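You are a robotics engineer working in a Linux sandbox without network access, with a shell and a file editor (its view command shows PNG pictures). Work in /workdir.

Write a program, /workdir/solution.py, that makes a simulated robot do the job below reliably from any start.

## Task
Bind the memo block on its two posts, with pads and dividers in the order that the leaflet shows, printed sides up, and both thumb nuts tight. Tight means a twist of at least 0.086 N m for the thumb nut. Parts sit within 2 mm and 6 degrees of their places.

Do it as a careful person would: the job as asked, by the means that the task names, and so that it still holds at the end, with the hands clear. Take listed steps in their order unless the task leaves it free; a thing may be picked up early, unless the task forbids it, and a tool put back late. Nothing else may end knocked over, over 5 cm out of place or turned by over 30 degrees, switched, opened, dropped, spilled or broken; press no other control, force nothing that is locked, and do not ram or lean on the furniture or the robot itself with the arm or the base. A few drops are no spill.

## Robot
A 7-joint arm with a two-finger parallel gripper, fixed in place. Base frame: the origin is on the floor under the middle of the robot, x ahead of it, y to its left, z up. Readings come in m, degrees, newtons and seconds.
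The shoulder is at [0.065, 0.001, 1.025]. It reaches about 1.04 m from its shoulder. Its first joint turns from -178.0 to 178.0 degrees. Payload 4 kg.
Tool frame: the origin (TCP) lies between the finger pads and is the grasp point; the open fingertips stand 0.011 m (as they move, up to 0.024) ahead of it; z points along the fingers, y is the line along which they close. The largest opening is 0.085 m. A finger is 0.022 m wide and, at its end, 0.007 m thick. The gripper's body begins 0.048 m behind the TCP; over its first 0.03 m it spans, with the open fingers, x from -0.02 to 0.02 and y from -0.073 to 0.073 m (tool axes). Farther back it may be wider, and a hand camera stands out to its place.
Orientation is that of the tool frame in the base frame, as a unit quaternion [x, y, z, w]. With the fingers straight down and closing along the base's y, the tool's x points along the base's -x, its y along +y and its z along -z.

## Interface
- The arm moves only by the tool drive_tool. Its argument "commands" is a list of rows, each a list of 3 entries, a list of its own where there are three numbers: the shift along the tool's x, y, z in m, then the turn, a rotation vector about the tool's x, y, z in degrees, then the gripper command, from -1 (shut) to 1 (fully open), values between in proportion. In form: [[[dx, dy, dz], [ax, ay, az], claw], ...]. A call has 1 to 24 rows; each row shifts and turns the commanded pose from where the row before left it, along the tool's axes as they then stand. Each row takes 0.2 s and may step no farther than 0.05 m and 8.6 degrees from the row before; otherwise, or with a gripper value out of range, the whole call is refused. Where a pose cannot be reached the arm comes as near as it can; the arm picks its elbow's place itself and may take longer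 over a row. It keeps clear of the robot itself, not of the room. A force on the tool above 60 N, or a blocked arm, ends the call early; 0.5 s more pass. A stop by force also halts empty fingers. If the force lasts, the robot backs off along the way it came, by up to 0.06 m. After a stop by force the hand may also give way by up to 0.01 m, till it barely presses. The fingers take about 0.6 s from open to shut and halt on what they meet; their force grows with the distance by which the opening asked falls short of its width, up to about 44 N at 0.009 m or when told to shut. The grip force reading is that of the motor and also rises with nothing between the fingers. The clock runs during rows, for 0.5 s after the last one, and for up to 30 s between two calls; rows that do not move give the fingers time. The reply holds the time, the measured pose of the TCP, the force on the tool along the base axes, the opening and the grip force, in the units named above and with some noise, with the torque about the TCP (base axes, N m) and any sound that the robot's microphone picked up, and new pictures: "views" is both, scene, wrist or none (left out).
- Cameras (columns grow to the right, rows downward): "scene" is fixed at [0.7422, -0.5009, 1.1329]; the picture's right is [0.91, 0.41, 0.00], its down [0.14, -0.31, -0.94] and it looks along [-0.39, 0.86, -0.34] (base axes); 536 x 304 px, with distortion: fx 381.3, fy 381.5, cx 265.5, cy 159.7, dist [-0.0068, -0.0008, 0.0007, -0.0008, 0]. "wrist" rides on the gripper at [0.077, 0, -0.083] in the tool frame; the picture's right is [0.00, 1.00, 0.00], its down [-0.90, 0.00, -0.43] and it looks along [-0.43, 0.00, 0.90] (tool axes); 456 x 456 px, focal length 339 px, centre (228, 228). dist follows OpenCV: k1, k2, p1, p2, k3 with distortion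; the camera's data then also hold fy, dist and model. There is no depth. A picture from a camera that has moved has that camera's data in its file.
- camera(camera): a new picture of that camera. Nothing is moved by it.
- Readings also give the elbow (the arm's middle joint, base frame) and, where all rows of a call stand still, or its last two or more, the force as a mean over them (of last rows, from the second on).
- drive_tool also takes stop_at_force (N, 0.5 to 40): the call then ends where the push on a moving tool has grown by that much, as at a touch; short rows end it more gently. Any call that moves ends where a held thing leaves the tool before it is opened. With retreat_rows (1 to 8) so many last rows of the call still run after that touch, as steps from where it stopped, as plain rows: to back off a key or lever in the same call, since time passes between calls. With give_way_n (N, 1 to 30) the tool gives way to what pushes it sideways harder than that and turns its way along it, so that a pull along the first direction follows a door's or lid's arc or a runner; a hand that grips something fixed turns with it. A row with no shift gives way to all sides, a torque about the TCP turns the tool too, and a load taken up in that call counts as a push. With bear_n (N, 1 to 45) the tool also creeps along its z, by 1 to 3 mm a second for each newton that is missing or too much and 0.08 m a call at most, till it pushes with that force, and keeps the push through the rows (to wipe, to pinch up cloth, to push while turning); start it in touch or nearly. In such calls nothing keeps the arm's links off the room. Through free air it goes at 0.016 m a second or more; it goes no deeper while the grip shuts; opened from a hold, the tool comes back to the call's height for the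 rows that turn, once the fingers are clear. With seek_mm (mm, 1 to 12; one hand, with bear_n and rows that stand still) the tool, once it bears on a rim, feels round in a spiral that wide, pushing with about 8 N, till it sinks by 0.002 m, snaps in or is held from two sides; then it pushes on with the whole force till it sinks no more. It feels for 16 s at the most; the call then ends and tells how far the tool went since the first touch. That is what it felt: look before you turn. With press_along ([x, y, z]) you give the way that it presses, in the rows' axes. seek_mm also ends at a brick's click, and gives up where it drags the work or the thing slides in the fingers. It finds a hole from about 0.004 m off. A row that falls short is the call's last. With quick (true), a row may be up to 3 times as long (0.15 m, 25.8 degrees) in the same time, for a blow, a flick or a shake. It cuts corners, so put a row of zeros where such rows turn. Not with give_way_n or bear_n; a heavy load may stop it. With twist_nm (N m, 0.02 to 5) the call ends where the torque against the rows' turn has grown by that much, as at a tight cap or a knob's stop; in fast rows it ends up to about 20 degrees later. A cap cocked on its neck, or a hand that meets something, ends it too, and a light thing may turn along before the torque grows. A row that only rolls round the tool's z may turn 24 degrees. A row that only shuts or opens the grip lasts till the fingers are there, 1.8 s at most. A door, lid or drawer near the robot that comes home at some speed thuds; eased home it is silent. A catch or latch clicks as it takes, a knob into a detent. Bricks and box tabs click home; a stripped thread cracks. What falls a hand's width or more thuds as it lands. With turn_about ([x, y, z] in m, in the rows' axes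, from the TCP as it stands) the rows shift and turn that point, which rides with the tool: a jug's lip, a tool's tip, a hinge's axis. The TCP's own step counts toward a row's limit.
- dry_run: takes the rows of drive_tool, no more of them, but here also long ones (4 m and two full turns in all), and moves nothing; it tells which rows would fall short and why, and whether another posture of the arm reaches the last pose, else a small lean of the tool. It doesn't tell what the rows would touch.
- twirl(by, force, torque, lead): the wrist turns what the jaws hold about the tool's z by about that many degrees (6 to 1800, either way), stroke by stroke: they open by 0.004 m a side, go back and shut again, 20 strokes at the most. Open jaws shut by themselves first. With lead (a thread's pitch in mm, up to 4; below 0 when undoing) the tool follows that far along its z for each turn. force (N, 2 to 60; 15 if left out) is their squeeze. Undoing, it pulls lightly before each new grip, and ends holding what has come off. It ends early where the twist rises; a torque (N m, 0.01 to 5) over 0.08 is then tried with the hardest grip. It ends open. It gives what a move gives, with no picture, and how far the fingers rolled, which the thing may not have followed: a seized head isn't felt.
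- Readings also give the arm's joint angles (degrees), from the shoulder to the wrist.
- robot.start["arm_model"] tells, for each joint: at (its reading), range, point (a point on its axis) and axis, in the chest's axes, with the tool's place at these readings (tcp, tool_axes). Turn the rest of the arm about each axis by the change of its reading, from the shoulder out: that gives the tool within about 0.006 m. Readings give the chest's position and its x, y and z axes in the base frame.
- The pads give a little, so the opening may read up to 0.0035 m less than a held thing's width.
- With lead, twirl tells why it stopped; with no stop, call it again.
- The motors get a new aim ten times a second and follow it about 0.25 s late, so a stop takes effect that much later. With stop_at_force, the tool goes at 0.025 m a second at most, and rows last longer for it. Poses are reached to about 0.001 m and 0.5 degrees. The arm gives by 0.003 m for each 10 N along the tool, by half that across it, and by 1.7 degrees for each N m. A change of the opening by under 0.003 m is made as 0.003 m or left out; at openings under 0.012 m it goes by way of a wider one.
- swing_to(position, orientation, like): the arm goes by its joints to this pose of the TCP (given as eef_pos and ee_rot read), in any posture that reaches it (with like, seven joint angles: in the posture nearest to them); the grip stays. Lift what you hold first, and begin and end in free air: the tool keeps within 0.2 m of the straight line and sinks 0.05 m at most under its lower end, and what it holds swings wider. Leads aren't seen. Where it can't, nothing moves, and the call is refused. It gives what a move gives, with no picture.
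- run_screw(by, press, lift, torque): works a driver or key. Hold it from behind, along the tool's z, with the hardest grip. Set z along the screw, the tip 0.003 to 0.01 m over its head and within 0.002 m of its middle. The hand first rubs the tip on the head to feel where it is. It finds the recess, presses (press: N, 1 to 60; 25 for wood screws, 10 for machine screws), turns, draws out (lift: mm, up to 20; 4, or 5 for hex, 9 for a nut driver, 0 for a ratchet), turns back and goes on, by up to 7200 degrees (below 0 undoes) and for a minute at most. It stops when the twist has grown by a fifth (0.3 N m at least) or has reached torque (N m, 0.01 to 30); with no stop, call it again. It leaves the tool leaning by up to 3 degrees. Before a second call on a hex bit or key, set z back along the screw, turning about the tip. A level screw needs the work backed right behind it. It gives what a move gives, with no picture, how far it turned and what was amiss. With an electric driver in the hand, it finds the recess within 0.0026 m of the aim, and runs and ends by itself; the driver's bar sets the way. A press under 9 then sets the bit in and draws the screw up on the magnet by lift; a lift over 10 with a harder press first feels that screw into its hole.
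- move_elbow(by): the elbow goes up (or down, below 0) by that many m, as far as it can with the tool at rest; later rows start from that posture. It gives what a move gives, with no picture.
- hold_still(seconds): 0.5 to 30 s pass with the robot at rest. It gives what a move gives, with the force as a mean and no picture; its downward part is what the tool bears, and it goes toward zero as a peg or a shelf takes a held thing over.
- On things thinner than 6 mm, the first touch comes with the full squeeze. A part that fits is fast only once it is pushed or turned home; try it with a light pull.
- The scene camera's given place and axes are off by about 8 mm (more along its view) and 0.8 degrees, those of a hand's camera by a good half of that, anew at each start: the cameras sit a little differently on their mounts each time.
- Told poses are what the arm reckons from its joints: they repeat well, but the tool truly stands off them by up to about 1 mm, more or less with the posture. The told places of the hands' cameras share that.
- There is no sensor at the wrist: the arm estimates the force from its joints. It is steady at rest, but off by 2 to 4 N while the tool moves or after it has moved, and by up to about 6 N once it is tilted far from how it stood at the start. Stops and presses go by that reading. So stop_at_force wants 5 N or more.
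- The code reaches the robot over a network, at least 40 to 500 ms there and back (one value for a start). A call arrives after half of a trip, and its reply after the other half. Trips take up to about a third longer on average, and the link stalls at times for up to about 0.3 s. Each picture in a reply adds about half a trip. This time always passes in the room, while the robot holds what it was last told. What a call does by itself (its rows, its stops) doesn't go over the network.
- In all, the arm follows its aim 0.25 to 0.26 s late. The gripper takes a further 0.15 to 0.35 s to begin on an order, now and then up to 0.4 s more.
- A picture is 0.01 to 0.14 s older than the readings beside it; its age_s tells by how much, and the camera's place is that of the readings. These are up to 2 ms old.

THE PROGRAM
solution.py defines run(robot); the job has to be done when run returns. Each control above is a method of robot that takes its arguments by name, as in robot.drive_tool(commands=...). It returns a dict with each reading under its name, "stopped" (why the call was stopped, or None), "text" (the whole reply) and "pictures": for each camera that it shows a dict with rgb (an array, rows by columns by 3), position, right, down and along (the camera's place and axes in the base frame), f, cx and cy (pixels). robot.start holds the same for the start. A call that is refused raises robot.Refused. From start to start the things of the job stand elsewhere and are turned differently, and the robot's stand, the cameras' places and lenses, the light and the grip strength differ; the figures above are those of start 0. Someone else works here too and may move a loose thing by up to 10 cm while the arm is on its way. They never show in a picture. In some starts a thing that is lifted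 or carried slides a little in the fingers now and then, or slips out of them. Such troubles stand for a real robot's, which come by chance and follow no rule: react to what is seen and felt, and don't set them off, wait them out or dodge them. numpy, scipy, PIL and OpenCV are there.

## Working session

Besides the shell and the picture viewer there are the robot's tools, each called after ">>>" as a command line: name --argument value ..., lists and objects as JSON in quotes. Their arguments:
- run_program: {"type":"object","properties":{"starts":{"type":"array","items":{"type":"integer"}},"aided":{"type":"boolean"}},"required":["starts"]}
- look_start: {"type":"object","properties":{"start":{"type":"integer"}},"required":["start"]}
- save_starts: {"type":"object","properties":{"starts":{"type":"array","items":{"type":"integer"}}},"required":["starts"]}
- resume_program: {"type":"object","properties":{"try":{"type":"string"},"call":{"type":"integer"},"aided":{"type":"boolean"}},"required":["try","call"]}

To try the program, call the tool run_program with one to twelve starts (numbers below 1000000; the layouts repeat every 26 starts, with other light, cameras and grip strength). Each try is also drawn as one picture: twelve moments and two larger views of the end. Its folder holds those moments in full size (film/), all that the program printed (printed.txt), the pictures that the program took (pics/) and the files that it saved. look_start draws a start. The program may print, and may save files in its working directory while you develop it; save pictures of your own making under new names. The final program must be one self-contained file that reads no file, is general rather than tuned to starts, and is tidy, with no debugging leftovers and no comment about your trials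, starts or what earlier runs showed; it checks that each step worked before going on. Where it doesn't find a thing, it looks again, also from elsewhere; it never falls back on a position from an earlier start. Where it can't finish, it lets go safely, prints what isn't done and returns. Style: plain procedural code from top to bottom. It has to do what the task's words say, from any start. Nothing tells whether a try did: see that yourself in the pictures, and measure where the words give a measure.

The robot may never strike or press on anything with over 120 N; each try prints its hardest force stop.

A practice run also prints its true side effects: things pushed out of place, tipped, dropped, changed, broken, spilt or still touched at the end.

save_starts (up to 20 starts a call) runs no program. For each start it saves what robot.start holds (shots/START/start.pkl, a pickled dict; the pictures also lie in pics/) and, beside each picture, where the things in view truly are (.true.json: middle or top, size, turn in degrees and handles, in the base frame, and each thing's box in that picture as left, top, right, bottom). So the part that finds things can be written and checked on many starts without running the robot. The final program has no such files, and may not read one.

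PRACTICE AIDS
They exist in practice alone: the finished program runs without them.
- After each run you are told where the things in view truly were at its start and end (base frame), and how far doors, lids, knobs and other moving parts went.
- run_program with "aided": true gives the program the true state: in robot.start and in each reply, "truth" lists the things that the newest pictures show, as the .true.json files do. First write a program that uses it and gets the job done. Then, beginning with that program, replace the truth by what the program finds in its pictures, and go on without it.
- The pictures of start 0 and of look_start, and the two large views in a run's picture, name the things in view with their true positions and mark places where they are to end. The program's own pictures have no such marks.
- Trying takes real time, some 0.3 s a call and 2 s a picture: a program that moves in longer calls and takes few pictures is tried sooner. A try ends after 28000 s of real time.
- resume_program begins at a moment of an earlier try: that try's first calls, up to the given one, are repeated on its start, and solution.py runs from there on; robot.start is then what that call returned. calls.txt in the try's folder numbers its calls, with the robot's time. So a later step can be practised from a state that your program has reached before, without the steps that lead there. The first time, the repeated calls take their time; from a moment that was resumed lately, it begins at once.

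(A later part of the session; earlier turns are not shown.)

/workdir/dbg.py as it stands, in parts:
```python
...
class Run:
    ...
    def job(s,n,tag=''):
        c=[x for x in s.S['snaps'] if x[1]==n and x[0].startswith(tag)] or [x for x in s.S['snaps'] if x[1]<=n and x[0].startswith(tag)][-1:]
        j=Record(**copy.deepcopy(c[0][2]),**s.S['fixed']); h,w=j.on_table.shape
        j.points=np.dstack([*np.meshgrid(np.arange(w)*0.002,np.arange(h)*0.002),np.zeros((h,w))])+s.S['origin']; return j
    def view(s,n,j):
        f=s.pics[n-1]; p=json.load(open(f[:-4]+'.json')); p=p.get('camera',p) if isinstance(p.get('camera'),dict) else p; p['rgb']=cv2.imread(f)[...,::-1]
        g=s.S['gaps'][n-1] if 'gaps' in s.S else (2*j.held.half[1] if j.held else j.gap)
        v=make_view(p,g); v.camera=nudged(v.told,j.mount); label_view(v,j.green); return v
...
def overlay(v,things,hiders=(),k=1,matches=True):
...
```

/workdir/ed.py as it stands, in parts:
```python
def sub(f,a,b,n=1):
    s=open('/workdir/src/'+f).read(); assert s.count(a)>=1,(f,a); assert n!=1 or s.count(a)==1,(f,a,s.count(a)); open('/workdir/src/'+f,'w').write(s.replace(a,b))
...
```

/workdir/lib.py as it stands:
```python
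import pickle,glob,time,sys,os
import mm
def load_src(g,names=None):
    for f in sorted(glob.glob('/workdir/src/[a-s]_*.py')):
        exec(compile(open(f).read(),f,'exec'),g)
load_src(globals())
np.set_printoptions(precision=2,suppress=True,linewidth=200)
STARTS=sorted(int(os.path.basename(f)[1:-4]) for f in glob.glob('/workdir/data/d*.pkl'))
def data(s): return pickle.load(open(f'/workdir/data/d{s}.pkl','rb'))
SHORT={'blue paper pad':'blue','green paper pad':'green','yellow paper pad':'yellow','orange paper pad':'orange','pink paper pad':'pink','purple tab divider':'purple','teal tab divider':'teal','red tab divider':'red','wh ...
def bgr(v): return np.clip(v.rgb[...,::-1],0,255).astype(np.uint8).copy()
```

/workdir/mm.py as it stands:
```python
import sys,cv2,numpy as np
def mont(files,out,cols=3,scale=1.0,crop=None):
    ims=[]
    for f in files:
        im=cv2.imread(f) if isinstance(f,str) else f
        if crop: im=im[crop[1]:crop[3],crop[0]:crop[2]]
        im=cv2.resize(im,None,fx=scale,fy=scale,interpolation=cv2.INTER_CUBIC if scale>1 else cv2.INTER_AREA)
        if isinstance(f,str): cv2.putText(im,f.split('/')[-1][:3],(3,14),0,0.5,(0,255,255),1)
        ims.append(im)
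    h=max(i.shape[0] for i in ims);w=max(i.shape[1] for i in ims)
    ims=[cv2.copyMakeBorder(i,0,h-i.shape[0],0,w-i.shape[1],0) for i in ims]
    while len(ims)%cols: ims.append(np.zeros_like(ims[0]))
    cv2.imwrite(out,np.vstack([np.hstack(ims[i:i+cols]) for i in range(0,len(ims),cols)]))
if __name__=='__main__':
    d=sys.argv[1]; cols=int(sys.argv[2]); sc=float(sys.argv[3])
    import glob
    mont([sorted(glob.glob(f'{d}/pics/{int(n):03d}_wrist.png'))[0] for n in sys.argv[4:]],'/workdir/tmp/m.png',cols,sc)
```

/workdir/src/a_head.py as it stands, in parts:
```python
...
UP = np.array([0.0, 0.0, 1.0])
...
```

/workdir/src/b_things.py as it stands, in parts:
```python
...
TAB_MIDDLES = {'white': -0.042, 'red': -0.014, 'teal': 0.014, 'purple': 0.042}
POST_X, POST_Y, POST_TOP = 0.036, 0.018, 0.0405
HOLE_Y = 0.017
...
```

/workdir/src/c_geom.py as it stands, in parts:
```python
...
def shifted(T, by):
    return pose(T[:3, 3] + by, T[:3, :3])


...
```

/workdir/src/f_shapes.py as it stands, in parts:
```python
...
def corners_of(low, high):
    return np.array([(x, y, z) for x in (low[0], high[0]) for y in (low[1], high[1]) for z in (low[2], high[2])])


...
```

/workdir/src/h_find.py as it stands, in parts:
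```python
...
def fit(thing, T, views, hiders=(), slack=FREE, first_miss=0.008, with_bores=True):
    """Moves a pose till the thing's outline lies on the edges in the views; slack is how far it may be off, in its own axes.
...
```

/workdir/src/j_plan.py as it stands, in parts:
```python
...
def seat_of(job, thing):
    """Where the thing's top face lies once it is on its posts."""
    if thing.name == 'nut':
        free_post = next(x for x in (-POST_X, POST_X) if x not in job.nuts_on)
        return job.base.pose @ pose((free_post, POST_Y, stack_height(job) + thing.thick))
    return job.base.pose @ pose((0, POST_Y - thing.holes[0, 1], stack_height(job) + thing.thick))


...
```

```bash
cd /workdir && cat src/i_scene.py src/j_plan.py
```

```text
# ---------------------------------------------------------------- the scene

def table_bearing(picture):
    """The direction of the green table, from the scene camera's picture."""
    view = make_view(picture, FULL_GAP)
    red, blue, level = np.moveaxis(log_colours(view), 2, 0)
    points = grid((0.9, 0.9), 0.01) + TABLE_Z * UP
    green = sample(((red < -0.06) & (blue < -0.06) & (level > 3.5)).astype(np.float32), project(view, points)) > 0.5
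    spots = points[green & (abs(np.linalg.norm(points[..., :2], axis=2) - 0.6) < 0.3)]
    return np.percentile(heading((spots - SHOULDER).T), [4, 96]).mean()


def find_leaflet(job, views, pairs):
    """The leaflet is the leaning plane with the most spots on it."""
    spots = np.vstack([places[abs(miss) < 1.5 * MM] for miss, places in (crossing(pair, job.mount) for pair in pairs)])
    spots = spots[spots[:, 2] > job.table_z + 0.04]
    if len(spots) < 15:
        return False
    threes = spots[np.random.default_rng(0).integers(len(spots), size=(400, 3))]
    normals = unit(np.cross(threes[:, 1] - threes[:, 0], threes[:, 2] - threes[:, 0]))
    on_plane = abs(np.einsum('kij,kj->ki', spots - threes[:, :1], normals)) < 3 * MM
    spots = spots[on_plane[np.argmax(on_plane.sum(axis=1) * (abs(abs(normals[:, 2]) - 0.5) < 0.3))]]
    normal = np.linalg.svd(spots - spots.mean(axis=0), full_matrices=False)[2][2]
    normal *= np.sign(normal[2])
    across = unit(np.cross(UP, normal))
    plane, points = pose(spots.mean(axis=0), np.c_[across, np.cross(normal, across), normal]), grid((0.4, 0.32), 0.004)
    paper, seen = mosaic(views, apply(plane, points), [lambda v: odds_of(v, job.leaflet.colours)])
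    score, T = search(job.leaflet, points, (paper - 0.3) * seen, -paper, yaws=[0])
    job.leaflet.pose, share = fit(job.leaflet, plane @ T, views, first_miss=0.012)
    return score > 0.1 and share > 0.4


def read_order(job, view):
    """The pads and dividers in the order of the leaflet's steps 2 to 10, each of which draws its part above the rest."""
    tints = log_colours(view)[..., :2].copy()
    paper = np.median(sample(tints, project(view, apply(job.leaflet.pose, grid((0.07, 0.006), 0.002) + [0.1, 0.135, 0]))), axis=(0, 1))
    drawn = []
    for cell in range(1, 10):
        patch = grid((0.02, 0.004), 0.001) + [0.0804 * (cell % 5 - 2) + 0.001, 0.081 - 0.0875 * (cell // 5), 0]
        drawn.append(np.median(sample(tints, project(view, apply(job.leaflet.pose, patch))), axis=(0, 1)) - paper)
    names = [*PADS, *TAB_MIDDLES]
    known = np.array([np.subtract(COLOURS[name][2], COLOURS['white'][2])[:2] for name in names])
    misfit = np.linalg.norm(np.array(drawn)[:, None] - known, axis=2)
    return [names[k] for k in linear_sum_assignment(misfit ** 2)[1]]


def map_table(job, views):
    """Finds the green table and the two boards on it, and lays a grid over it and its surroundings."""
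    points = grid((0.7, 0.7), 0.004) + SHOULDER * [1, 1, 0] + 0.55 * toward(job.bearing) + job.table_z * UP
    layers = [lambda v, c=c: odds_of(v, c) for c in ([LABELS.index('table')], [LABELS.index('grey')], SHEET_COLOURS)]
    green, grey, other, seen = mosaic(views, points, layers, [leaflet_box(job)])
    patches = cv2.morphologyEx((green > 0.6).astype(np.uint8), cv2.MORPH_OPEN, np.ones((3, 3)))
    count, numbers, stats, _ = cv2.connectedComponentsWithStats(patches)
    large = np.isin(numbers, [k for k in range(1, count) if stats[k, cv2.CC_STAT_AREA] > 300])
    spots, open_to_boards = [points[large]], seen & (cv2.distanceTransform((~large).astype(np.uint8), cv2.DIST_L2, 5) < 75)
    job.boards = []
    for _ in range(2):
        board = make_thing('board', ['grey'], (0.286, 0.264, BOARD_HEIGHT))
        score, T = search(board, points + BOARD_HEIGHT * UP, (1.5 * grey + other - 0.5) * open_to_boards, 0.3 * green - grey)
        ways = [fit(board, T @ pose(np.zeros(3), turn('z', yaw)), views, [leaflet_box(job)], LEVEL, 0.012) for yaw in (0, 90)]
        board.pose, share = max(ways, key=lambda entry: entry[1])
        if score > 0.3 and share > 0.25:
            job.boards.append(board)
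            spots.append(box_of(board, board.pose))
            open_to_boards &= (abs(apply(inverse(board.pose), points)[..., :2]) > board.half).any(axis=2)
    outline = cv2.convexHull(np.vstack(spots)[:, :2].astype(np.float32))[:, 0]
    middle, half = (outline.max(axis=0) + outline.min(axis=0)) / 2, np.ptp(outline, axis=0) / 2 + 0.1
    job.points = grid(np.ceil(half / 0.002) * 0.002, 0.002) + [*middle, 0]
    job.on_table = cv2.fillConvexPoly(np.zeros(job.points.shape[:2], np.uint8),
                                      ((outline - job.points[0, 0, :2]) / 0.002).astype(np.int32), 1)
    beside = cv2.distanceTransform(1 - job.on_table, cv2.DIST_L2, 5) < 50
    job.near_table = np.maximum(job.on_table, 0.4 * beside).astype(np.float32)


def stack_height(job):
    return sum(part.thick for part in job.stack)


def leaflet_box(job):
    return apply(job.leaflet.pose, corners_of((-0.216, -0.156, -0.03), (0.216, 0.156, 0.004)))


def post_boxes(job):
    """Boxes around the posts and the nuts that are on them."""
    sizes = [(x, 0.014, 0.015) if x in job.nuts_on else (x, 0.0035, 0.001) for x in (-POST_X, POST_X)]
    return [apply(job.base.pose, corners_of((x - half, POST_Y - half, stack_height(job)), (x + half, POST_Y + half, POST_TOP + above)))
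            for x, half, above in sizes]


def stack_boxes(job):
    box = corners_of((-0.062, -0.027, 0), (0.062, 0.029, stack_height(job) + MM))
    return post_boxes(job) + [apply(job.base.pose, box)] * bool(job.stack)


def scan(job, thing, views, height, hiders, near=None):
    """Where on the table the views show the thing best, as a score and a level pose. Other parts may cover some of it."""
    points, allowed = job.points + height * UP, job.near_table
    if near is not None:
        allowed = allowed * (np.linalg.norm((points - near)[..., :2], axis=2) < 0.13 + thing.half[0])
    others = [c for c in SHEET_COLOURS if c not in thing.colours]
    own, other, seen = mosaic(views, points, [lambda v: odds_of(v, thing.colours), lambda v: odds_of(v, others)], hiders)
    spots = cv2.erode(((own > 0.5) & (allowed > 0)).astype(np.uint8), np.ones((2, 2)))
    if spots.sum() < 20:
        return 0.0, None
    left, top, width, length = cv2.boundingRect(spots)
    area = np.s_[max(top - 40, 0):top + length + 40, max(left - 40, 0):left + width + 40]
    face = (1.5 * own + 0.65 * other - 0.5) * seen * allowed
    return search(thing, points[area], face[area], -2 * (own * job.near_table)[area])


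def right_way_round(thing, T, views, hiders):
    """The pose or its half turn, whichever has the holes where they show."""
    if not len(thing.holes):
        return T
    return max((T, half_turned(T)), key=lambda way: hole_evidence(thing, way, views, hiders))


def settle_pose(thing, T, views, hiders, slack):
    """Fits a thing from a rough pose."""
    T = fit(thing, T, views, hiders, slack, 0.004 if thing.name == 'nut' else 0.008, with_bores=False)[0]
    return fit(thing, right_way_round(thing, T, views, hiders), views, hiders, slack, 0.004)


def laid_flat(job, thing, T, views, hiders):
    """A thing that seems to lie about flat on the table, a board or its rails lies exactly so."""
    levels = job.table_z + np.array([0, BOARD_HEIGHT, BOARD_HEIGHT + RAIL_HEIGHT]) + thing.thick
    level = levels[np.argmin(abs(levels - T[2, 3]))]
    if angle_between(T[:3, 2], UP) > 3 or abs(max(T[2, 3], levels[0]) - level) > 1.5 * MM:
        return T
    sight = T[:3, 3] - views[-1].camera[:3, 3]
    flat = pose(T[:3, 3] + sight * (level - T[2, 3]) / sight[2], turn('z', heading(T[:3, 0])))
    flat, share = fit(thing, flat, views, hiders, LEVEL, 0.003)
    return flat if T[2, 3] < levels[0] or share > fit(thing, T, views, hiders, FIXED, 0)[1] - 0.05 else T


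def in_sight(thing, T, views, hiders=()):
    """The share of the thing's face that the views reach."""
    return mosaic(views, apply(T, grid(thing.half, thing.half[1] / 4)), [], hiders)[0].mean()


def look_alikes(job, thing):
    """Boxes around the leaflet and the other things that share a colour with this one."""
    rivals = {'strip': ('yellow', 'cover', 'white', 'nut'), 'nut': ('yellow', 'orange', 'cover', 'white', 'strip', 'nut')}
    boxes = [box_of(other, other.pose) for other in job.loose
             if other is not thing and other.pose is not None and other.name in rivals.get(thing.name, ())]
    return [leaflet_box(job)] + [box + 0.003 * unit(box - box.mean(axis=0)) for box in boxes]


def slack_for(thing, slack):
    """The narrow strip shows too little of its roll for a fit to go by, and a nut too little of its tilt."""
    return {'strip': (*slack[:3], 0.002, *slack[4:]), 'nut': UPRIGHT}.get(thing.name, slack)


def refresh(job, views):
    """Brings the poses of the loose things up to date. One that isn't where the views should show it has no pose."""
    for thing in job.loose:
        old, hidden, is_nut = thing.pose, look_alikes(job, thing), thing.name == 'nut'
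        if old is not None and old[2, 3] > job.table_z + BASE_HEIGHT + 0.002 and over_base(job, old):
            hidden += post_boxes(job)
        elif thing.shades:
            hidden += [box_of(job.base, job.base.pose)] + stack_boxes(job)
        score, T = scan(job, thing, views, job.table_z + 0.014 if old is None else old[2, 3], hidden, None if old is None else old[:3, 3])
        expected = old is not None and in_sight(thing, old, views, hidden) > (0.98 if is_nut else 0.6)
        if score < (0.4 if is_nut else 0.12 if expected or old is None else 0.55):
            thing.pose = None if expected else old
            continue
        seen = in_sight(thing, T, views, hidden)
        plain = face_share(thing, T, views, thing.colours, hidden) * seen > (0.45 if thing.name == 'cover' else 0.65)
        starts = [T] + [old] * bool(old is not None and np.linalg.norm(old[:2, 3] - T[:2, 3]) < 0.02)
        if seen < (0.98 if is_nut else 0.75) and (is_nut or len(starts) > 1):
            continue
        fits = [settle_pose(thing, start, views, hidden, slack_for(thing, FREE if plain else NEARLY_LEVEL)) for start in starts]
        T, thing.share = max(fits, key=lambda entry: entry[1])
        if not is_nut or thing.share > 0.5 and T[2, 3] > job.table_z + 0.004:
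            thing.pose, thing.last_seen = laid_flat(job, thing, T, views, hidden), T[:3, 3]


def over_base(job, T):
    return np.linalg.norm((T - job.base.pose)[:2, 3]) < 0.12


def top_of_block(job):
    """The topmost sheet of the stack, or else the base, and its place in the base's axes."""
    sheets = [part for part in job.stack if part.name != 'strip']
    return (sheets[-1], pose((0, POST_Y - HOLE_Y, sum(part.thick for part in sheets)))) if sheets else (job.base, np.eye(4))


def find_base(job, views, hiders=()):
    """Looks for the base anywhere in the views: by the topmost sheet on it, or else by its own outline and its posts."""
    hiders, (top, place) = [leaflet_box(job), *hiders], top_of_block(job)
    score, T = scan(job, top, views, job.table_z + BASE_HEIGHT + place[2, 3], hiders)
    if score < 0.3:
        return False
    T, share = settle_pose(top, T, views, hiders, LEVEL)
    posts = np.array([[(x, POST_Y, z) for z in np.linspace(0.015, POST_TOP, 12)] for x in (-POST_X, POST_X)])
    brass = [lambda view: odds_of(view, [LABELS.index(c) for c in ('brass', 'yellow', 'orange')])]
    if not job.stack:
        T = max((T, half_turned(T)), key=lambda way: mosaic(views, apply(way, posts), brass, hiders)[0].mean())
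    job.base.pose = T @ inverse(place) if share > 0.4 else job.base.pose
    return share > 0.4


def refit_base(job, view, hiders):
    """Tells whether the block stands about where it was thought to, and if so makes its pose exact by the free posts."""
    top, place = top_of_block(job)
    T, share = fit(top, job.base.pose @ place, [view], [*hiders, *post_boxes(job)], LEVEL, 0.004, with_bores=False)
    if share < 0.5 or np.linalg.norm(box_of(top, T) - box_of(top, job.base.pose @ place), axis=1).max() > 0.006:
        return False
    rough, shifts, clear = T @ inverse(place), grid((0.002, 0.002), 0.0001), clear_of(view, hiders)
    tips = [rough @ pose((x, POST_Y, POST_TOP)) for x in (-POST_X, POST_X) if x not in job.nuts_on]
    scores = [post_scores(view, tip, shifts, min(POST_TOP - stack_height(job), 0.02), clear) - np.sum((shifts / 0.003) ** 2, axis=2) for tip in tips]
    column = np.argmax(sum(score.max(axis=0) for score in scores))
    found = [shifts[np.argmax(score[:, column]), column] for score in scores]
    twist = (found[-1][1] - found[0][1]) / (2 * POST_X)
    job.base.pose = rough @ pose(np.mean(found, axis=0) + (POST_Y * twist, 0, 0), turn('z', np.degrees(twist)))
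    return True




# ---------------------------------------------------------------- keeping clear of things

def slabs_of(job, without=(), coarse=False):
    """The top faces of all that stands on the table, as (pose, half sizes). The fingertips may brush rigid things,
    so these count a little lower than they are, and loose things a little higher."""
    slabs = [(job.leaflet.pose @ pose((0, 0, 0.008)), job.leaflet.half + 0.012),
             (pose(apply(job.leaflet.pose, (0, 0.15, 0)), turn('z', heading(job.leaflet.pose[:3, 0]))) @ pose((0, 0.03, 0.01)), (0.222, 0.04))]
    for board in job.boards:
        slabs.append((shifted(board.pose, -MM * UP), board.half + 1.5 * MM))
        slabs += [(board.pose @ pose((x, y, RAIL_HEIGHT - 0.5 * MM)), (0.004, 0.026)) for x, y in RAILS]
        slabs += [(board.pose @ pose((x, y, RAIL_HEIGHT - 0.5 * MM)), (0.004, 0.004)) for x, y in PINS]
    top = POST_TOP + 0.008 * bool(job.nuts_on)
    slabs.append((job.base.pose @ pose((0, 0, top * coarse)), job.base.half + 3 * MM))
    slabs.append((job.base.pose @ pose((0, -0.002, stack_height(job))), (0.061, 0.03)))
    slabs += [(job.base.pose @ pose((x, POST_Y, top)), [0.014 if x in job.nuts_on else 0.006] * 2) for x in (-POST_X, POST_X)]
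    for thing in job.loose:
        if thing.pose is not None and not any(thing is other for other in without):
            slabs.append((thing.pose @ pose((0, 0, 0.8 * MM)), thing.half + 1.5 * MM))
            if thing.tab is not None:
                slabs.append((thing.pose @ pose((thing.tab, -0.03, 0.8 * MM)), (0.0135, 0.0055)))
    return slabs


def headroom(job, slabs, points):
    """How high each point is above whatever lies under it."""
    room = points[..., 2] - job.table_z + MM
    low, high = points.reshape(-1, 3).min(axis=0), points.reshape(-1, 3).max(axis=0)
    for T, half in slabs:
        if np.linalg.norm((np.clip(T[:3, 3], low, high) - T[:3, 3])[:2]) < np.hypot(*half):
            local = apply(inverse(T), points)
            height = local[..., 2] / T[2, 2]
            over = (abs(local[..., 0] - height * T[2, 0]) < half[0]) & (abs(local[..., 1] - height * T[2, 1]) < half[1])
            room = np.where(over, np.minimum(room, height), room)
    return room


def fingertip_points(*gaps):
    return np.array([(x, side * (gap / 2 + y), tip_ahead(gap)) for gap in gaps for side in (-1, 1)
                     for x in np.linspace(-0.011, 0.011, 7) for y in (0, 0.007)])


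def hand_points(gap):
    """Points on the fingers above their tips, the gripper's body, the camera and the wrist."""
    boxes = finger_boxes(gap)
    boxes = boxes[1:3] + boxes[4:] + [corners_of((-0.02, -0.073, -0.078), (0.02, 0.073, -0.048)),
                                      corners_of((0.04, -0.04, -0.115), (0.1, 0.04, -0.075))]
    edges = [(a + b) / 2 for box in boxes for i, a in enumerate(box) for b in box[i:] if np.sum(a != b) < 2]
    return np.vstack([edges] + [round_rim((0, 0), 0.052, 8, 1)[:, :3] - back * UP for back in np.arange(0.1, 0.36, 0.05)])


def load_points(job):
    """Points on the hand and on what it holds, in the tool's axes."""
    points = [fingertip_points(job.gap), hand_points(job.gap)]
    if job.held is not None:
        points.append(apply(job.grip, grid(job.held.half, 0.02 if job.held.half[1] > 0.02 else 0.007).reshape(-1, 3) - job.held.thick * UP))
    return np.vstack(points)


def least_room(job, slabs, poses, points):
    return headroom(job, slabs, np.array([apply(T, points) for T in poses])).min()


def drawn_in(job, T, height, share):
    """The pose at another height, and this share of the way to an upright pose in the clear middle of the table."""
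    middle = SHOULDER + 0.42 * toward(job.bearing)
    lean = Rotation.from_matrix(T[:3, :3] @ fingers_down(yaw_of(T)).T).as_rotvec()
    position = T[:3, 3] + share * (middle - T[:3, 3])
    axes = Rotation.from_rotvec(lean * min(1, max(1 - share, 0.27 / (np.linalg.norm(lean) + 1e-9)))).as_matrix()
    return pose((*position[:2], height), axes @ fingers_down(yaw_of(T)))


def route(job, start, goal):
    """The shortest low way from start to goal that the arm can follow with the hand and its load clear of everything."""
    slabs, points = slabs_of(job, coarse=True), load_points(job)
    needed = min(0.012, least_room(job, slabs, (start, goal), points) - MM)
    lowest = min(start[2, 3], goal[2, 3])
    ways = [(rise + 0.25 * max(shares) + 0.05 * sum(shares), rise, shares) for rise in (0, 0.025, 0.05, 0.08, 0.12, 0.18, 0.25)
            for shares in ((0, 0), (0.25, 0.25), (0.5, 0), (0, 0.5), (0.6, 0.6), (1, 0), (0, 1), (1, 1))]
    for _, rise, shares in sorted(ways):
        stops = [drawn_in(job, T, max(T[2, 3], lowest + rise), share) for T, share in zip((start, goal), shares)]
        close = through(start, *stops, goal, step=0.015)
        if all(reachable(T, 0.006) for T in close[3:]) and least_room(job, slabs, close, points) > needed:
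            return through(start, *stops, goal)
    return None


def travel(job, goal, gap=None):
    """Goes to a pose in free air. Where the arm doesn't get there, it rises and goes by its joints."""
    job.gap = job.gap if gap is None else gap
    path = route(job, job.aim, goal) if job.reading['joint angles'][5] > 0 else None
    if path is not None and follow(job, path):
        return True
    if job.held is not None and not holding(job):
        return False
    high = job.table_z + 0.27
    move(job, shifted(job.aim, 0.03 * UP), drawn_in(job, job.aim, high, 0.7))
    swing(job, drawn_in(job, goal, high, 0.7))
    path = route(job, job.aim, goal)
    return path is not None and follow(job, path)


def aimed_at(point, axes, distance):
    """The pose from which the camera has the point at that distance, a little above the middle of its picture."""
    sight = axes @ CAMERA_AXES @ unit(np.array([0, -0.17, 1]))
    return pose(point - distance * sight - axes @ CAMERA_AT, axes)


def viewpoint(job, point, distance):
    """A pose within reach and clear of things from which to look down on the point."""
    slabs, points, near_yaw = slabs_of(job, coarse=True), load_points(job), wrap(yaw_of(job.aim) - bearing(point))
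    yaws = sorted((0, -25, 25, -50, 50), key=lambda yaw: abs(yaw - near_yaw))
    poses = [aimed_at(point, fingers_down(bearing(point) + yaw, lean), distance + further)
             for further in (0, 0.05, 0.1) for lean in (15, 25, 35, 5, 45) for yaw in yaws]
    return next((T for T in poses if reachable(T, -0.01) and least_room(job, slabs, [T], points) > 0.02), None)


# ---------------------------------------------------------------- choosing grasps and places

def seat_of(job, thing):
    """Where the thing's top face lies once it is on its posts."""
    if thing.name == 'nut':
        free_post = next(x for x in (-POST_X, POST_X) if x not in job.nuts_on)
        return job.base.pose @ pose((free_post, POST_Y, stack_height(job) + thing.thick))
    return job.base.pose @ pose((0, POST_Y - thing.holes[0, 1], stack_height(job) + thing.thick))


def placing_pose(job, thing, grip):
    """The tool's pose that holds the thing just above its posts, or None if the arm can't take it with this grip."""
    seat = shifted(seat_of(job, thing), (POST_TOP - stack_height(job) + HOVER) * UP)
    if thing.name == 'nut':
        axes = fingers_down(bearing(seat[:3, 3]) + NUT_ROLL)
        return pose(seat[:3, 3] - axes @ grip[:3, 3], axes) if angle_between(grip[:3, 2], -UP) < 8 else None
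    poses = [T @ inverse(grip) for T in [seat] + [half_turned(seat)] * (thing.name == 'strip')]
    leaflet, points = slabs_of(job)[:2], hand_points(0.06)
    return min((T for T in poses if reachable(T, -0.01) and abs(roll_of(T)) < MAX_ROLL - 5
                and least_room(job, leaflet, [shifted(T, -0.04 * UP)], points) > 0.005), key=lambda T: abs(roll_of(T)), default=None)


def plan_grasps(job, thing, without=()):
    """All the ways to take the thing across its width, best first. A leaning fingertip bites even on a thin edge."""
    is_nut, width = thing.name == 'nut', 2 * thing.half[1]
    slabs = slabs_of(job, [thing, *without])
    tips, hand = fingertip_points(width + OPEN_BY, width + OPEN_BY / 2, width), hand_points(width + OPEN_BY)
    wanted = 0.0095 if is_nut else 0.0055
    shifts = np.array([0.0]) if is_nut else np.arange(-0.048, 0.049, 0.004)
    plans = []
    for spin in range(0, 360, 15 if is_nut else 180):
        frame = thing.pose @ pose(np.zeros(3), turn('z', spin))
        for lean in (0, 15, 25, 35, 45) if is_nut else (14, 22, 30, 38, 46, 54):
            axes = fingers_down(0, lean)
            bite = axes @ (-0.011, 0, tip_ahead(width))
            first = frame @ pose(-bite * UP - (axes @ (0, 0, 0.016) if is_nut else bite + (0.005, 0, 0)) * (1, 0, 0), axes)
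            moves = shifts[:, None, None] * frame[:3, 0] - wanted * frame[:3, 2]
            lack = np.maximum(-headroom(job, slabs, apply(first, tips) + moves).min(axis=1),
                              0.003 - headroom(job, slabs, apply(first, hand) + moves).min(axis=1))
            for shift, depth in zip(shifts, wanted - np.maximum(lack, 0) * frame[2, 2]):
                T = shifted(first, shift * frame[:3, 0] - depth * frame[:3, 2])
                on_tab = thing.tab is not None and abs(shift + 0.002 - thing.tab * np.cos(np.radians(spin))) < 0.024
                if depth < (0.005 if is_nut else 0.0013) or on_tab or not (reachable(T) and reachable(shifted(T, 0.03 * frame[:3, 2]))):
                    continue
                cost = abs(shift) / 0.03 + lean / 20 + max(0, wanted - 0.0015 - depth) / MM + max(0, abs(roll_of(T)) - 125) / 20
                plans.append(Record(tool=T, depth=depth, cost=cost + abs(roll_of(T)) / 300, spin=spin, lean=lean, shift=shift))
    return sorted(plans, key=lambda plan: plan.cost)


def best_grasp(job, thing, to_bind):
    """The best grasp; for a thing that is to go on its posts, one that allows this without setting it down on the way."""
    best, level = None, angle_between(thing.pose[:3, 2], UP) < 1
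    for plan in plan_grasps(job, thing):
        if best is not None and plan.cost > best.cost:
            break
        plan.cost += sum(2.0 for spin, shift in thing.failed if spin == plan.spin and abs(shift - plan.shift) < 0.012)
        plan.direct = to_bind and (level or thing.name != 'nut')
        placing = placing_pose(job, thing, inverse(plan.tool) @ thing.pose) if plan.direct else None
        plan.direct = placing is not None
        plan.cost += max(0, abs(roll_of(placing)) - 125) / 20 if plan.direct else 4.0 * to_bind
        best = plan if best is None or plan.cost < best.cost else best
    return best


def lying_on(job, thing, views):
    """The loose things that lie on this one, as their heights and the colours where they overlap show."""
    found = []
    face = apply(thing.pose, grid(thing.half - MM, 0.002).reshape(-1, 3))
    if thing.tab is not None:
        face = np.vstack([face, apply(thing.pose, grid((0.011, 0.003), 0.002).reshape(-1, 3) + (thing.tab, -0.03, 0))])
    for other in job.loose:
        if other is thing or other.pose is None:
            continue
        local = apply(inverse(other.pose), face)
        under = (abs(local[:, :2]) < other.half - MM).all(axis=1)
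        if other.name == 'nut':
            under &= np.linalg.norm(local[:, :2], axis=1) < other.half[0] - MM
        if under.sum() > 2:
            theirs, own, _ = mosaic(views, face[None, under], [lambda v, t=t: odds_of(v, t.colours) for t in (other, thing)])
            if np.mean(theirs - own) + np.clip(-local[under, 2].mean() / 0.004, -0.7, 0.7) > 0:
                found.append(other)
    return found


def parking_pose(job, thing):
    """A pose of the tool that lays the held thing on a flat, free place, with room for the fingers."""
    points = job.points[::2, ::2]
    ground = -headroom(job, slabs_of(job), points) + MM
    levels = [job.table_z] + [board.pose[2, 3] for board in job.boards]
    radius, places = np.linalg.norm((points - SHOULDER)[..., :2], axis=2), []
    crowded = cv2.distanceTransform((ground < job.table_z + 0.02).astype(np.uint8), cv2.DIST_L2, 5) * 0.004
    needs = Record(name='space', half=np.maximum(thing.half + (0.008, 0.016), 0.03))
    for yaw in range(0, 180, 15):
        face = stencils(needs, yaw, 0.004, 0.009)[0]
        for level in levels:
            flat = (abs(ground - level) < 0.2 * MM) & (job.on_table[::2, ::2] > 0)
            fits = (cv2.filter2D(flat.astype(np.float32), -1, face, borderType=cv2.BORDER_CONSTANT) > 0.9995) & (abs(radius - 0.5) < 0.17)
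            cost = np.linalg.norm((points - job.aim[:3, 3])[..., :2], axis=2) + abs(radius - 0.5) + 3 * np.maximum(0.08 - crowded, 0)
            for at in np.argwhere(fits[::2, ::2]) * 2:
                places += [(cost[tuple(at)], (*points[tuple(at)][:2], level + thing.thick), way) for way in (yaw, yaw + 180)]
    now = heading((job.aim @ job.grip)[:3, 0])
    slabs, hand = slabs_of(job), hand_points(FULL_GAP)
    for _, position, yaw in sorted(places, key=lambda place: place[0] + abs(wrap(place[2] - now)) / 900):
        T = pose(position, turn('z', yaw)) @ inverse(job.grip)
        if reachable(T, -0.01) and reachable(shifted(T, 0.04 * UP)) and abs(roll_of(T)) < 140 and least_room(job, slabs, [T], hand) > 0.004:
            return T
    return None
```

```bash
cd /workdir && cat src/z_debug.py show.sh build.sh ed.py dbg.py; ls; ls -d runs/* 2>/dev/null | tail -5
```

```text
# ==== dev only
import pickle as _pk, copy as _cp, time as _tm, traceback as _tb
np.set_printoptions(precision=2,suppress=True,linewidth=220)
_LOG=[]; _J=[None]; _SN=[]; _NV=[0]; _DEPTH=[0]
def _p(*a):
    j=_J[0]; _LOG.append(('%5.0f v%-3d '%(j.reading['clock'],_NV[0]) if j is not None and hasattr(j,'reading') else '')+' '*_DEPTH[0]+' '.join(str(x) for x in a))
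def _ps(T): return 'None' if T is None else '(%.1f %.1f %.1f y%.1f t%.1f)'%(*(T[:3,3]*1000),heading(T[:3,0]),angle_between(T[:3,2],UP*np.sign(T[2,2])))
def _fm(x):
    if isinstance(x,np.ndarray) and x.shape==(4,4): return _ps(x)
    if isinstance(x,Record) and hasattr(x,'name'): return x.name
    if isinstance(x,Record) and hasattr(x,'cost'): return 'plan(spin%d lean%d shift%.0f depth%.1f cost%.1f roll%.0f %s)'%(x.spin,x.lean,x.shift*1000,x.depth*1000,x.cost,roll_of(x.tool),'direct' if getattr(x,'direct',0) else 'INDIRECT')
    if isinstance(x,Record): return ''
    if isinstance(x,(float,np.floating)): return '%.2fm'%(x*1000) if abs(x)<0.1 else '%.2f'%x
    if isinstance(x,list) and x and isinstance(x[0],np.ndarray): return ''
    if isinstance(x,(list,tuple)): return '['+' '.join(_fm(y) for y in x[:4])+']'
    if isinstance(x,np.ndarray): return ''
    return str(x)
def _snap(tag):
    j=_J[0]; _SN.append((tag,_NV[0],_cp.deepcopy({k:v for k,v in vars(j).items() if k not in('robot','reading','points','on_table','near_table')})))
def _wrap(name,pre=False,post=None,snap=False):
    f=globals()[name]
    def g(*a,**k):
        if a and isinstance(a[0],Record) and hasattr(a[0],'robot'): _J[0]=a[0]
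        if snap: _snap(name+' '+' '.join(_fm(x) for x in a[1:2]))
        if pre: _p(name,*[_fm(x) for x in a[1:]]); _DEPTH[0]+=1
        try: r=f(*a,**k)
        finally: _DEPTH[0]-=pre
        e=post(r,*a) if post else ''
        if e is not None: _p(name,*([] if pre else [_fm(x) for x in a[1:2]]),'->',_fm(r),e)
        return r
    globals()[name]=g
_GAPS=[]
def _look(r,*a): _NV[0]+=1; _GAPS.append(r.gap)
def _st(j): return 'gap%.1f F%.0f'%(j.reading['finger_gap']*1000,j.reading['grip_force'])
_wrap('look',post=_look)
for _n in('take_stock','look_for','look_for_base','set_down','hover_over_posts','press_down','thread_on','screw_on','drag_nearer','swing'): _wrap(_n,True,snap=True)
_wrap('pick_up',True,snap=True,post=lambda r,j,*a:_st(j))
_wrap('calibrate_at_base',post=lambda r,j,*a:'mount %s %s table %.1f base %s'%(j.mount[:3]*1000,np.degrees(j.mount[3:]),j.table_z*1000,_ps(j.base.pose)))
_wrap('best_grasp',snap=True,post=lambda r,j,t,*a:_ps(t.pose)+' sh%.2f'%getattr(t,'share',0))
_wrap('lying_on',post=lambda r,*a:'' if r else None)
_wrap('feel_toward',post=lambda r,j,*a:('touch' if 'as much' in str(j.reading['stopped']) else '')+' z%.1f'%(j.tool[2,3]*1000))
_wrap('refit_held',snap=True,post=lambda r,j,*a:_ps(j.grip)+' '+_st(j)+' sh%.2f %.2f'%getattr(j,'dbg',(0,0)))
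_wrap('refit_base',snap=True,post=lambda r,j,*a:_ps(j.base.pose))
_wrap('screw_on',post=lambda r,j,*a:'')
_wrap('find_base',post=lambda r,j,*a:_ps(j.base.pose))
_wrap('is_seated',snap=True,post=lambda r,j,p:'off %s base %s'%(p.off.ravel()*1000,_ps(j.base.pose)))
_wrap('route',post=lambda r,j,a,b:None if r is not None else 'NO ROUTE to '+_ps(b))
def _fol(r,j,path,*a):
    q=j.reading['joint angles']
    if not r and 'as much as was asked' not in str(j.reading['stopped']): _p('SHORT %s want %s at %s %s'%(str(j.reading['stopped'] or j.reading['text'].replace('\n','|'))[:150],_ps(path[-1]),_ps(j.tool),q))
    elif q[5]<5 or abs(q[2])>75 or abs(q[4])>100 or abs(q[6])>170: _p('ODD',q,'bend %.0f roll %.0f'%(bend_of(j.tool),roll_of(j.tool)))
_wrap('follow',post=_fol)
_wrap('parking_pose')
_wrap('read_order',post=lambda r,*a:'' if r!='blue purple green teal yellow red orange white pink'.split() else None)
_run=run
def run(robot):
    t0=_tm.process_time(); tw=robot.twirl
    class R:
        def __getattr__(s,n): return getattr(robot,n)
        def twirl(s,**k):
            r=tw(**k); _p('twirl',k,r['stopped'],'z%.1f'%(r['eef_pos'][2]*1000),r['text'][:330].replace('\n',' | ')); return r
    try: _run(R())
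    except Exception: _p(_tb.format_exc()); print(_tb.format_exc()[-500:])
    j=_J[0]; open('log.txt','w').write('\n'.join(_LOG)+'\n')
    _pk.dump(dict(snaps=_SN,gaps=_GAPS,fixed={k:getattr(j,k,None) for k in('on_table','near_table')},origin=j.points[0,0] if hasattr(j,'points') else None),open('snaps.pkl','wb'))
    print('stack',len(j.stack),'nuts',len(j.nuts_on),'views',_NV[0],'cpu',round(_tm.process_time()-t0))
#!/bin/sh
# brief log: only anomalies
for s in "$@"; do f=$(ls -d runs/*start$s | tail -1); echo "== $f"; python3 - $f/log.txt <<'P'
import sys,re
L=open(sys.argv[1]).read().split('\n'); out=[]
for l in L:
    t=l[11:].strip()
    bad=False
    if re.match(r'(SHORT|ODD|NO ROUTE|route|Traceback|File|look_for|press_down|drag_|parking|lying_on|read_order|twirl)',t) or 'Error' in l: bad='->' in t or not re.match(r'look_for|press_down|drag_',t)
    if t.startswith('ODD') and int(l[:5])<30: bad=False
    if re.match(r'(thread_on|hover_over_posts|screw_on|take_stock|refit_base|find_base|calibrate_at_base).*-> False',t): bad=True
    if t.startswith('refit_held') and ('None' in t or float(re.search(r'-> ([\d.]+)',t)[1])>2): bad=True
    if t.startswith('is_seated') and ('False' in t or float(re.search(r'(-?[\d.]+)m\]',t)[1])>2): bad=True
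    if t.startswith('feel_toward') and int(l[:5])>60 and float(re.search(r'-> (-?[\d.]+)',t)[1])>1.2: bad=True
    if t.startswith('best_grasp') and ('None' in t or float(re.search(r'cost([\d.]+)',t)[1])>3.5): bad=True
    if t.startswith('pick_up -> False') : bad=True
    if bad: out.append((l[:11]+t)[:170])
print('\n'.join(out[:int(__import__('os').environ.get('N',30))]), '\n..%d'%len(out))
P
done
#!/bin/sh
cd /workdir; cat src/[a-s]_*.py > solution.py; [ "$1" = final ] || cat src/z_debug.py >> solution.py; python3 -m py_compile solution.py
def sub(f,a,b,n=1):
    s=open('/workdir/src/'+f).read(); assert s.count(a)>=1,(f,a); assert n!=1 or s.count(a)==1,(f,a,s.count(a)); open('/workdir/src/'+f,'w').write(s.replace(a,b))
def fn(f,name,new):
    import re
    s=open('/workdir/src/'+f).read(); m=re.search(r'^def '+name+r'\(.*?(?=\n\n\n|\Z)',s,re.S|re.M); assert m,name
    tail=s[m.end():] or '\n'
    open('/workdir/src/'+f,'w').write(s[:m.start()]+new.strip('\n')+tail if new.strip() else s[:m.start()]+tail.lstrip('\n'))
from lib import *
import json,copy
class Run:
    def __init__(s,d):
        s.d=sorted(glob.glob(f'/workdir/runs/*{d}'))[-1]; s.S=pickle.load(open(s.d+'/snaps.pkl','rb')); s.pics=sorted(glob.glob(s.d+'/pics/*_wrist.png'),key=lambda f:int(os.path.basename(f).split('_')[0]))
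        s.pics=[p for p in s.pics if not os.path.basename(p).startswith('000')]
    def job(s,n,tag=''):
        c=[x for x in s.S['snaps'] if x[1]==n and x[0].startswith(tag)] or [x for x in s.S['snaps'] if x[1]<=n and x[0].startswith(tag)][-1:]
        j=Record(**copy.deepcopy(c[0][2]),**s.S['fixed']); h,w=j.on_table.shape
        j.points=np.dstack([*np.meshgrid(np.arange(w)*0.002,np.arange(h)*0.002),np.zeros((h,w))])+s.S['origin']; return j
    def view(s,n,j):
        f=s.pics[n-1]; p=json.load(open(f[:-4]+'.json')); p=p.get('camera',p) if isinstance(p.get('camera'),dict) else p; p['rgb']=cv2.imread(f)[...,::-1]
        g=s.S['gaps'][n-1] if 'gaps' in s.S else (2*j.held.half[1] if j.held else j.gap)
        v=make_view(p,g); v.camera=nudged(v.told,j.mount); label_view(v,j.green); return v
def get(j,name): return [t for t in j.loose+j.stack+([j.held] if j.held else []) if t.name==name][0]
def dots(im,uv,c,k=1,r=5):
    for q in uv: cv2.circle(im,tuple(np.round(((q+.5)*k-.5)*8).astype(int).clip(-9999,99999).tolist()),r,c,-1,cv2.LINE_AA,3)
def overlay(v,things,hiders=(),k=1,matches=True):
    im=cv2.resize(bgr(v),None,fx=k,fy=k,interpolation=cv2.INTER_CUBIC); cl=clear_of(v,hiders)
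    if len(hiders): im[cv2.resize(cl,None,fx=k,fy=k)<0.5]//=2
    for p,T in things:
        if T is None: continue
        dots(im,project(v,apply(T,np.vstack([p.rim,p.bores])[:,:3])),(0,255,255),k,4)
        if matches:
            m=edge_matches(p,T,v,odds_of(v,p.colours),cl,3,True); uv=project(v,apply(T,m.points)); e=m.target-np.sum(uv*m.across,1)
            q=uv+m.across*e[:,None]; dots(im,q[abs(e)<1.2],(0,255,0),k,7); dots(im,q[abs(e)>=1.2],(0,0,255),k,7)
    return im
def scene(v,j,k=1): return overlay(v,[(t,t.pose) for t in j.loose],k=k,matches=False)
__pycache__
ba0.py
build.sh
data
dbg.py
ed.py
geo0.py
lib.py
mm.py
mont.py
mot.py
pics
runs
shots
show.sh
solution.py
src
start0
t1.py
t2.py
t3.py
t4.py
t5.py
tips.py
tmp
truth.py
runs/018_start104
runs/018_start107
runs/019_start104
runs/019_start107
runs/020_start107
```

```bash
cd /workdir && grep -n -A28 "screw_on" runs/019_start107/log.txt | cut -c1-420 | head -60
```

```text
273:  889 v120 screw_on
274-  889 v120  hover_over_posts
275-  892 v121   refit_held  -> 0.00m (-1.7 -0.2 16.1 y75.2 t0.1) gap22.0 F43 sh1.00 1.00
276-  892 v121   refit_base  -> True (358.4 460.7 766.1 y-13.6 t0.0)
277-  907 v122   refit_held  -> 0.00m (-1.7 -0.2 16.1 y75.2 t0.1) gap22.0 F42 sh0.94 0.96
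278-  907 v122  hover_over_posts -> True 
279-  910 v122  feel_toward (326.7 487.4 829.7 y60.9 t0.5) -> 1.37m  z831.1
280-  910 v122  twirl {'by': 1800, 'force': 15, 'torque': 0.125, 'lead': 0.8} None z829.2 clock: 971.5 | eef_pos: [0.3274, 0.4893, 0.8292] | ee_rot: [-0.427, 0.904, -0.001, 0.004] | contact_force: [0.6, 1.2, -0.6] | mean force: [0.55, 1.19, -0.57] | ft_torque: [-0.16, 0.02, 0.09] | finger_gap: 0.0329 | grip_force: 0.0 | joint angles: [79.9, 48.5, 34.2, 80.9, -28.9, 59.0, -169.4] | elbow: [0.1219, 0.3109, 1.3009] | ch
281-  972 v122  twirl {'by': 1800, 'force': 15, 'torque': 0.125, 'lead': 0.8} None z828.2 clock: 1042.4 | eef_pos: [0.3278, 0.4909, 0.8282] | ee_rot: [-0.423, 0.906, -0.006, 0.005] | contact_force: [-1.5, 2.4, -0.7] | mean force: [-1.43, 2.46, -0.8] | ft_torque: [-0.42, -0.17, 0.02] | finger_gap: 0.0329 | grip_force: 0.1 | joint angles: [80.8, 49.3, 35.6, 80.2, -29.6, 59.9, -169.8] | elbow: [0.1178, 0.316, 1.2962] | 
282- 1042 v122  twirl {'by': 1800, 'force': 15, 'torque': 0.125, 'lead': 0.8} the twist at the wrist rose to the torque asked for z827.8 clock: 1081.5 | eef_pos: [0.3272, 0.4908, 0.8278] | ee_rot: [0.821, -0.571, 0.008, 0.002] | contact_force: [-0.8, 3.0, -2.1] | mean force: [-0.71, 2.96, -2.11] | ft_torque: [-0.49, -0.04, -0.04] | finger_gap: 0.0329 | grip_force: 0.0 | joint angles: [73.2, 46.9, 20.8, 79.5, -16.8, 5
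283: 1088 v123 screw_on -> True 
284: 1088 v123 screw_on -> True 
285- 1088 v123 pick_up nut True
286- 1091 v124  best_grasp nut -> plan(spin45 lean0 shift0 depth9.5 cost0.0 roll3 direct) (418.9 317.6 755.9 y-0.0 t0.0) sh1.00
287- 1094 v125  best_grasp nut -> plan(spin45 lean0 shift0 depth9.5 cost0.0 roll-2 direct) (419.4 317.8 753.2 y-5.9 t0.0) sh1.00
288- 1103 v125  feel_toward (420.3 318.3 767.8 y39.1 t0.0) -> -0.08m  z767.7
289- 1108 v126  refit_held  -> 2.15m (-2.0 -0.3 16.2 y44.9 t0.1) gap21.7 F43 sh0.75 1.00
290- 1108 v126 pick_up -> True gap21.7 F43
291: 1108 v126 screw_on
292- 1108 v126  hover_over_posts
293- 1112 v127   refit_held  -> 0.00m (-2.0 -0.3 16.2 y44.9 t0.1) gap21.7 F42 sh0.98 0.98
294- 1112 v127   refit_base  -> True (357.5 463.6 766.1 y-15.3 t0.0)
295- 1121 v128   refit_held  -> 0.00m (-2.0 -0.3 16.2 y44.9 t0.1) gap21.7 F42 sh1.00 1.00
296- 1121 v128  hover_over_posts -> True 
297- 1122 v128  feel_toward (398.5 472.4 831.3 y54.3 t0.2) -> 0.24m  z831.5
298- 1122 v128  twirl {'by': 1800, 'force': 15, 'torque': 0.125, 'lead': 0.8} None z829.7 clock: 1183.6 | eef_pos: [0.3963, 0.4733, 0.8297] | ee_rot: [-0.373, 0.928, -0.002, 0.007] | contact_force: [0.8, 2.5, -1.4] | mean force: [0.89, 2.35, -1.48] | ft_torque: [-0.29, 0.22, 0.03] | finger_gap: 0.0329 | grip_force: 0.0 | joint angles: [72.7, 51.1, 35.2, 75.5, -29.9, 61.9, -170.1] | elbow: [0.1639, 0.3129, 1.2858] | c
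299- 1184 v128  twirl {'by': 1800, 'force': 15, 'torque': 0.125, 'lead': 0.8} None z826.9 clock: 1254.5 | eef_pos: [0.397, 0.4732, 0.8269] | ee_rot: [-0.374, 0.927, -0.006, 0.006] | contact_force: [-1.1, 1.8, -2.3] | mean force: [-1.09, 1.87, -2.22] | ft_torque: [-0.28, -0.21, 0.09] | finger_gap: 0.0329 | grip_force: 0.1 | joint angles: [73.1, 51.8, 35.9, 75.0, -30.2, 62.4, -170.1] | elbow: [0.163, 0.317, 1.2819] | c
300- 1254 v128  twirl {'by': 1800, 'force': 15, 'torque': 0.125, 'lead': 0.8} the twist at the wrist rose to the torque asked for z825.5 clock: 1302.0 | eef_pos: [0.3974, 0.4728, 0.8255] | ee_rot: [0.961, 0.277, 0.012, 0.002] | contact_force: [0.0, 2.2, -1.9] | mean force: [-0.02, 2.2, -1.91] | ft_torque: [-0.43, 0.04, 0.08] | finger_gap: 0.0329 | grip_force: 0.0 | joint angles: [51.9, 48.2, -5.8, 75.1, 6.4, 56.1, -2
301: 1306 v129 screw_on -> True 
302: 1306 v129 screw_on -> True 
```

```bash
cd /workdir && python3 - <<'E'
from ed import *
sub('b_things.py',"POST_X, POST_Y, POST_TOP = 0.036, 0.018, 0.0405","POST_X, POST_Y, POST_TOP = 0.036, 0.019, 0.0405")
sub('i_scene.py',"corners_of((-0.062, -0.027, 0), (0.062, 0.029,","corners_of((-0.062, -0.026, 0), (0.062, 0.03,")
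sub('j_plan.py',"(0.061, 0.03)))","(0.061, 0.031)))")
E
cat > tmp/a.py <<'E'
from dbg import *
import mm
r=Run('019_start107'); ims=[]
for n in (123,129):
    j=r.job(n-1,'refit_held'); v=r.view(n,j); nut=j.held; seat=seat_of(j,nut)
    for dz in (0,.002,.004):
      for sl in (.0003,.003):
        T,sh=fit(nut,shifted(seat,dz*UP),[v],(),(sl,sl,.02,1e-4,1e-4,1e-4),.004); print(n,dz,sl,(T-seat)[:3,3]*1000,sh)
    ims.append(overlay(v,[(nut,seat)],k=2))
mm.mont(ims,'tmp/m.png',2,.8)
E
python3 - < tmp/a.py
```

```text
123 0 0.0003 [0.04 0.06 5.68] 0.3125
123 0 0.003 [ 0.01  3.13 -1.8 ] 1.0
123 0.002 0.0003 [0.04 0.05 6.7 ] 0.2916666666666667
123 0.002 0.003 [ 0.01  3.13 -1.75] 1.0
123 0.004 0.0003 [-0.07  0.07  8.93] 0.3333333333333333
123 0.004 0.003 [ 0.01  3.13 -1.76] 1.0
129 0 0.0003 [0.54 0.55 9.31] 0.6666666666666666
129 0 0.003 [0.87 1.22 3.53] 0.9791666666666666
129 0.002 0.0003 [0.53 0.53 9.7 ] 0.625
129 0.002 0.003 [0.87 1.22 3.55] 0.9791666666666666
129 0.004 0.0003 [0.51 0.51 9.93] 0.6458333333333334
129 0.004 0.003 [0.87 1.22 3.56] 0.9791666666666666
```

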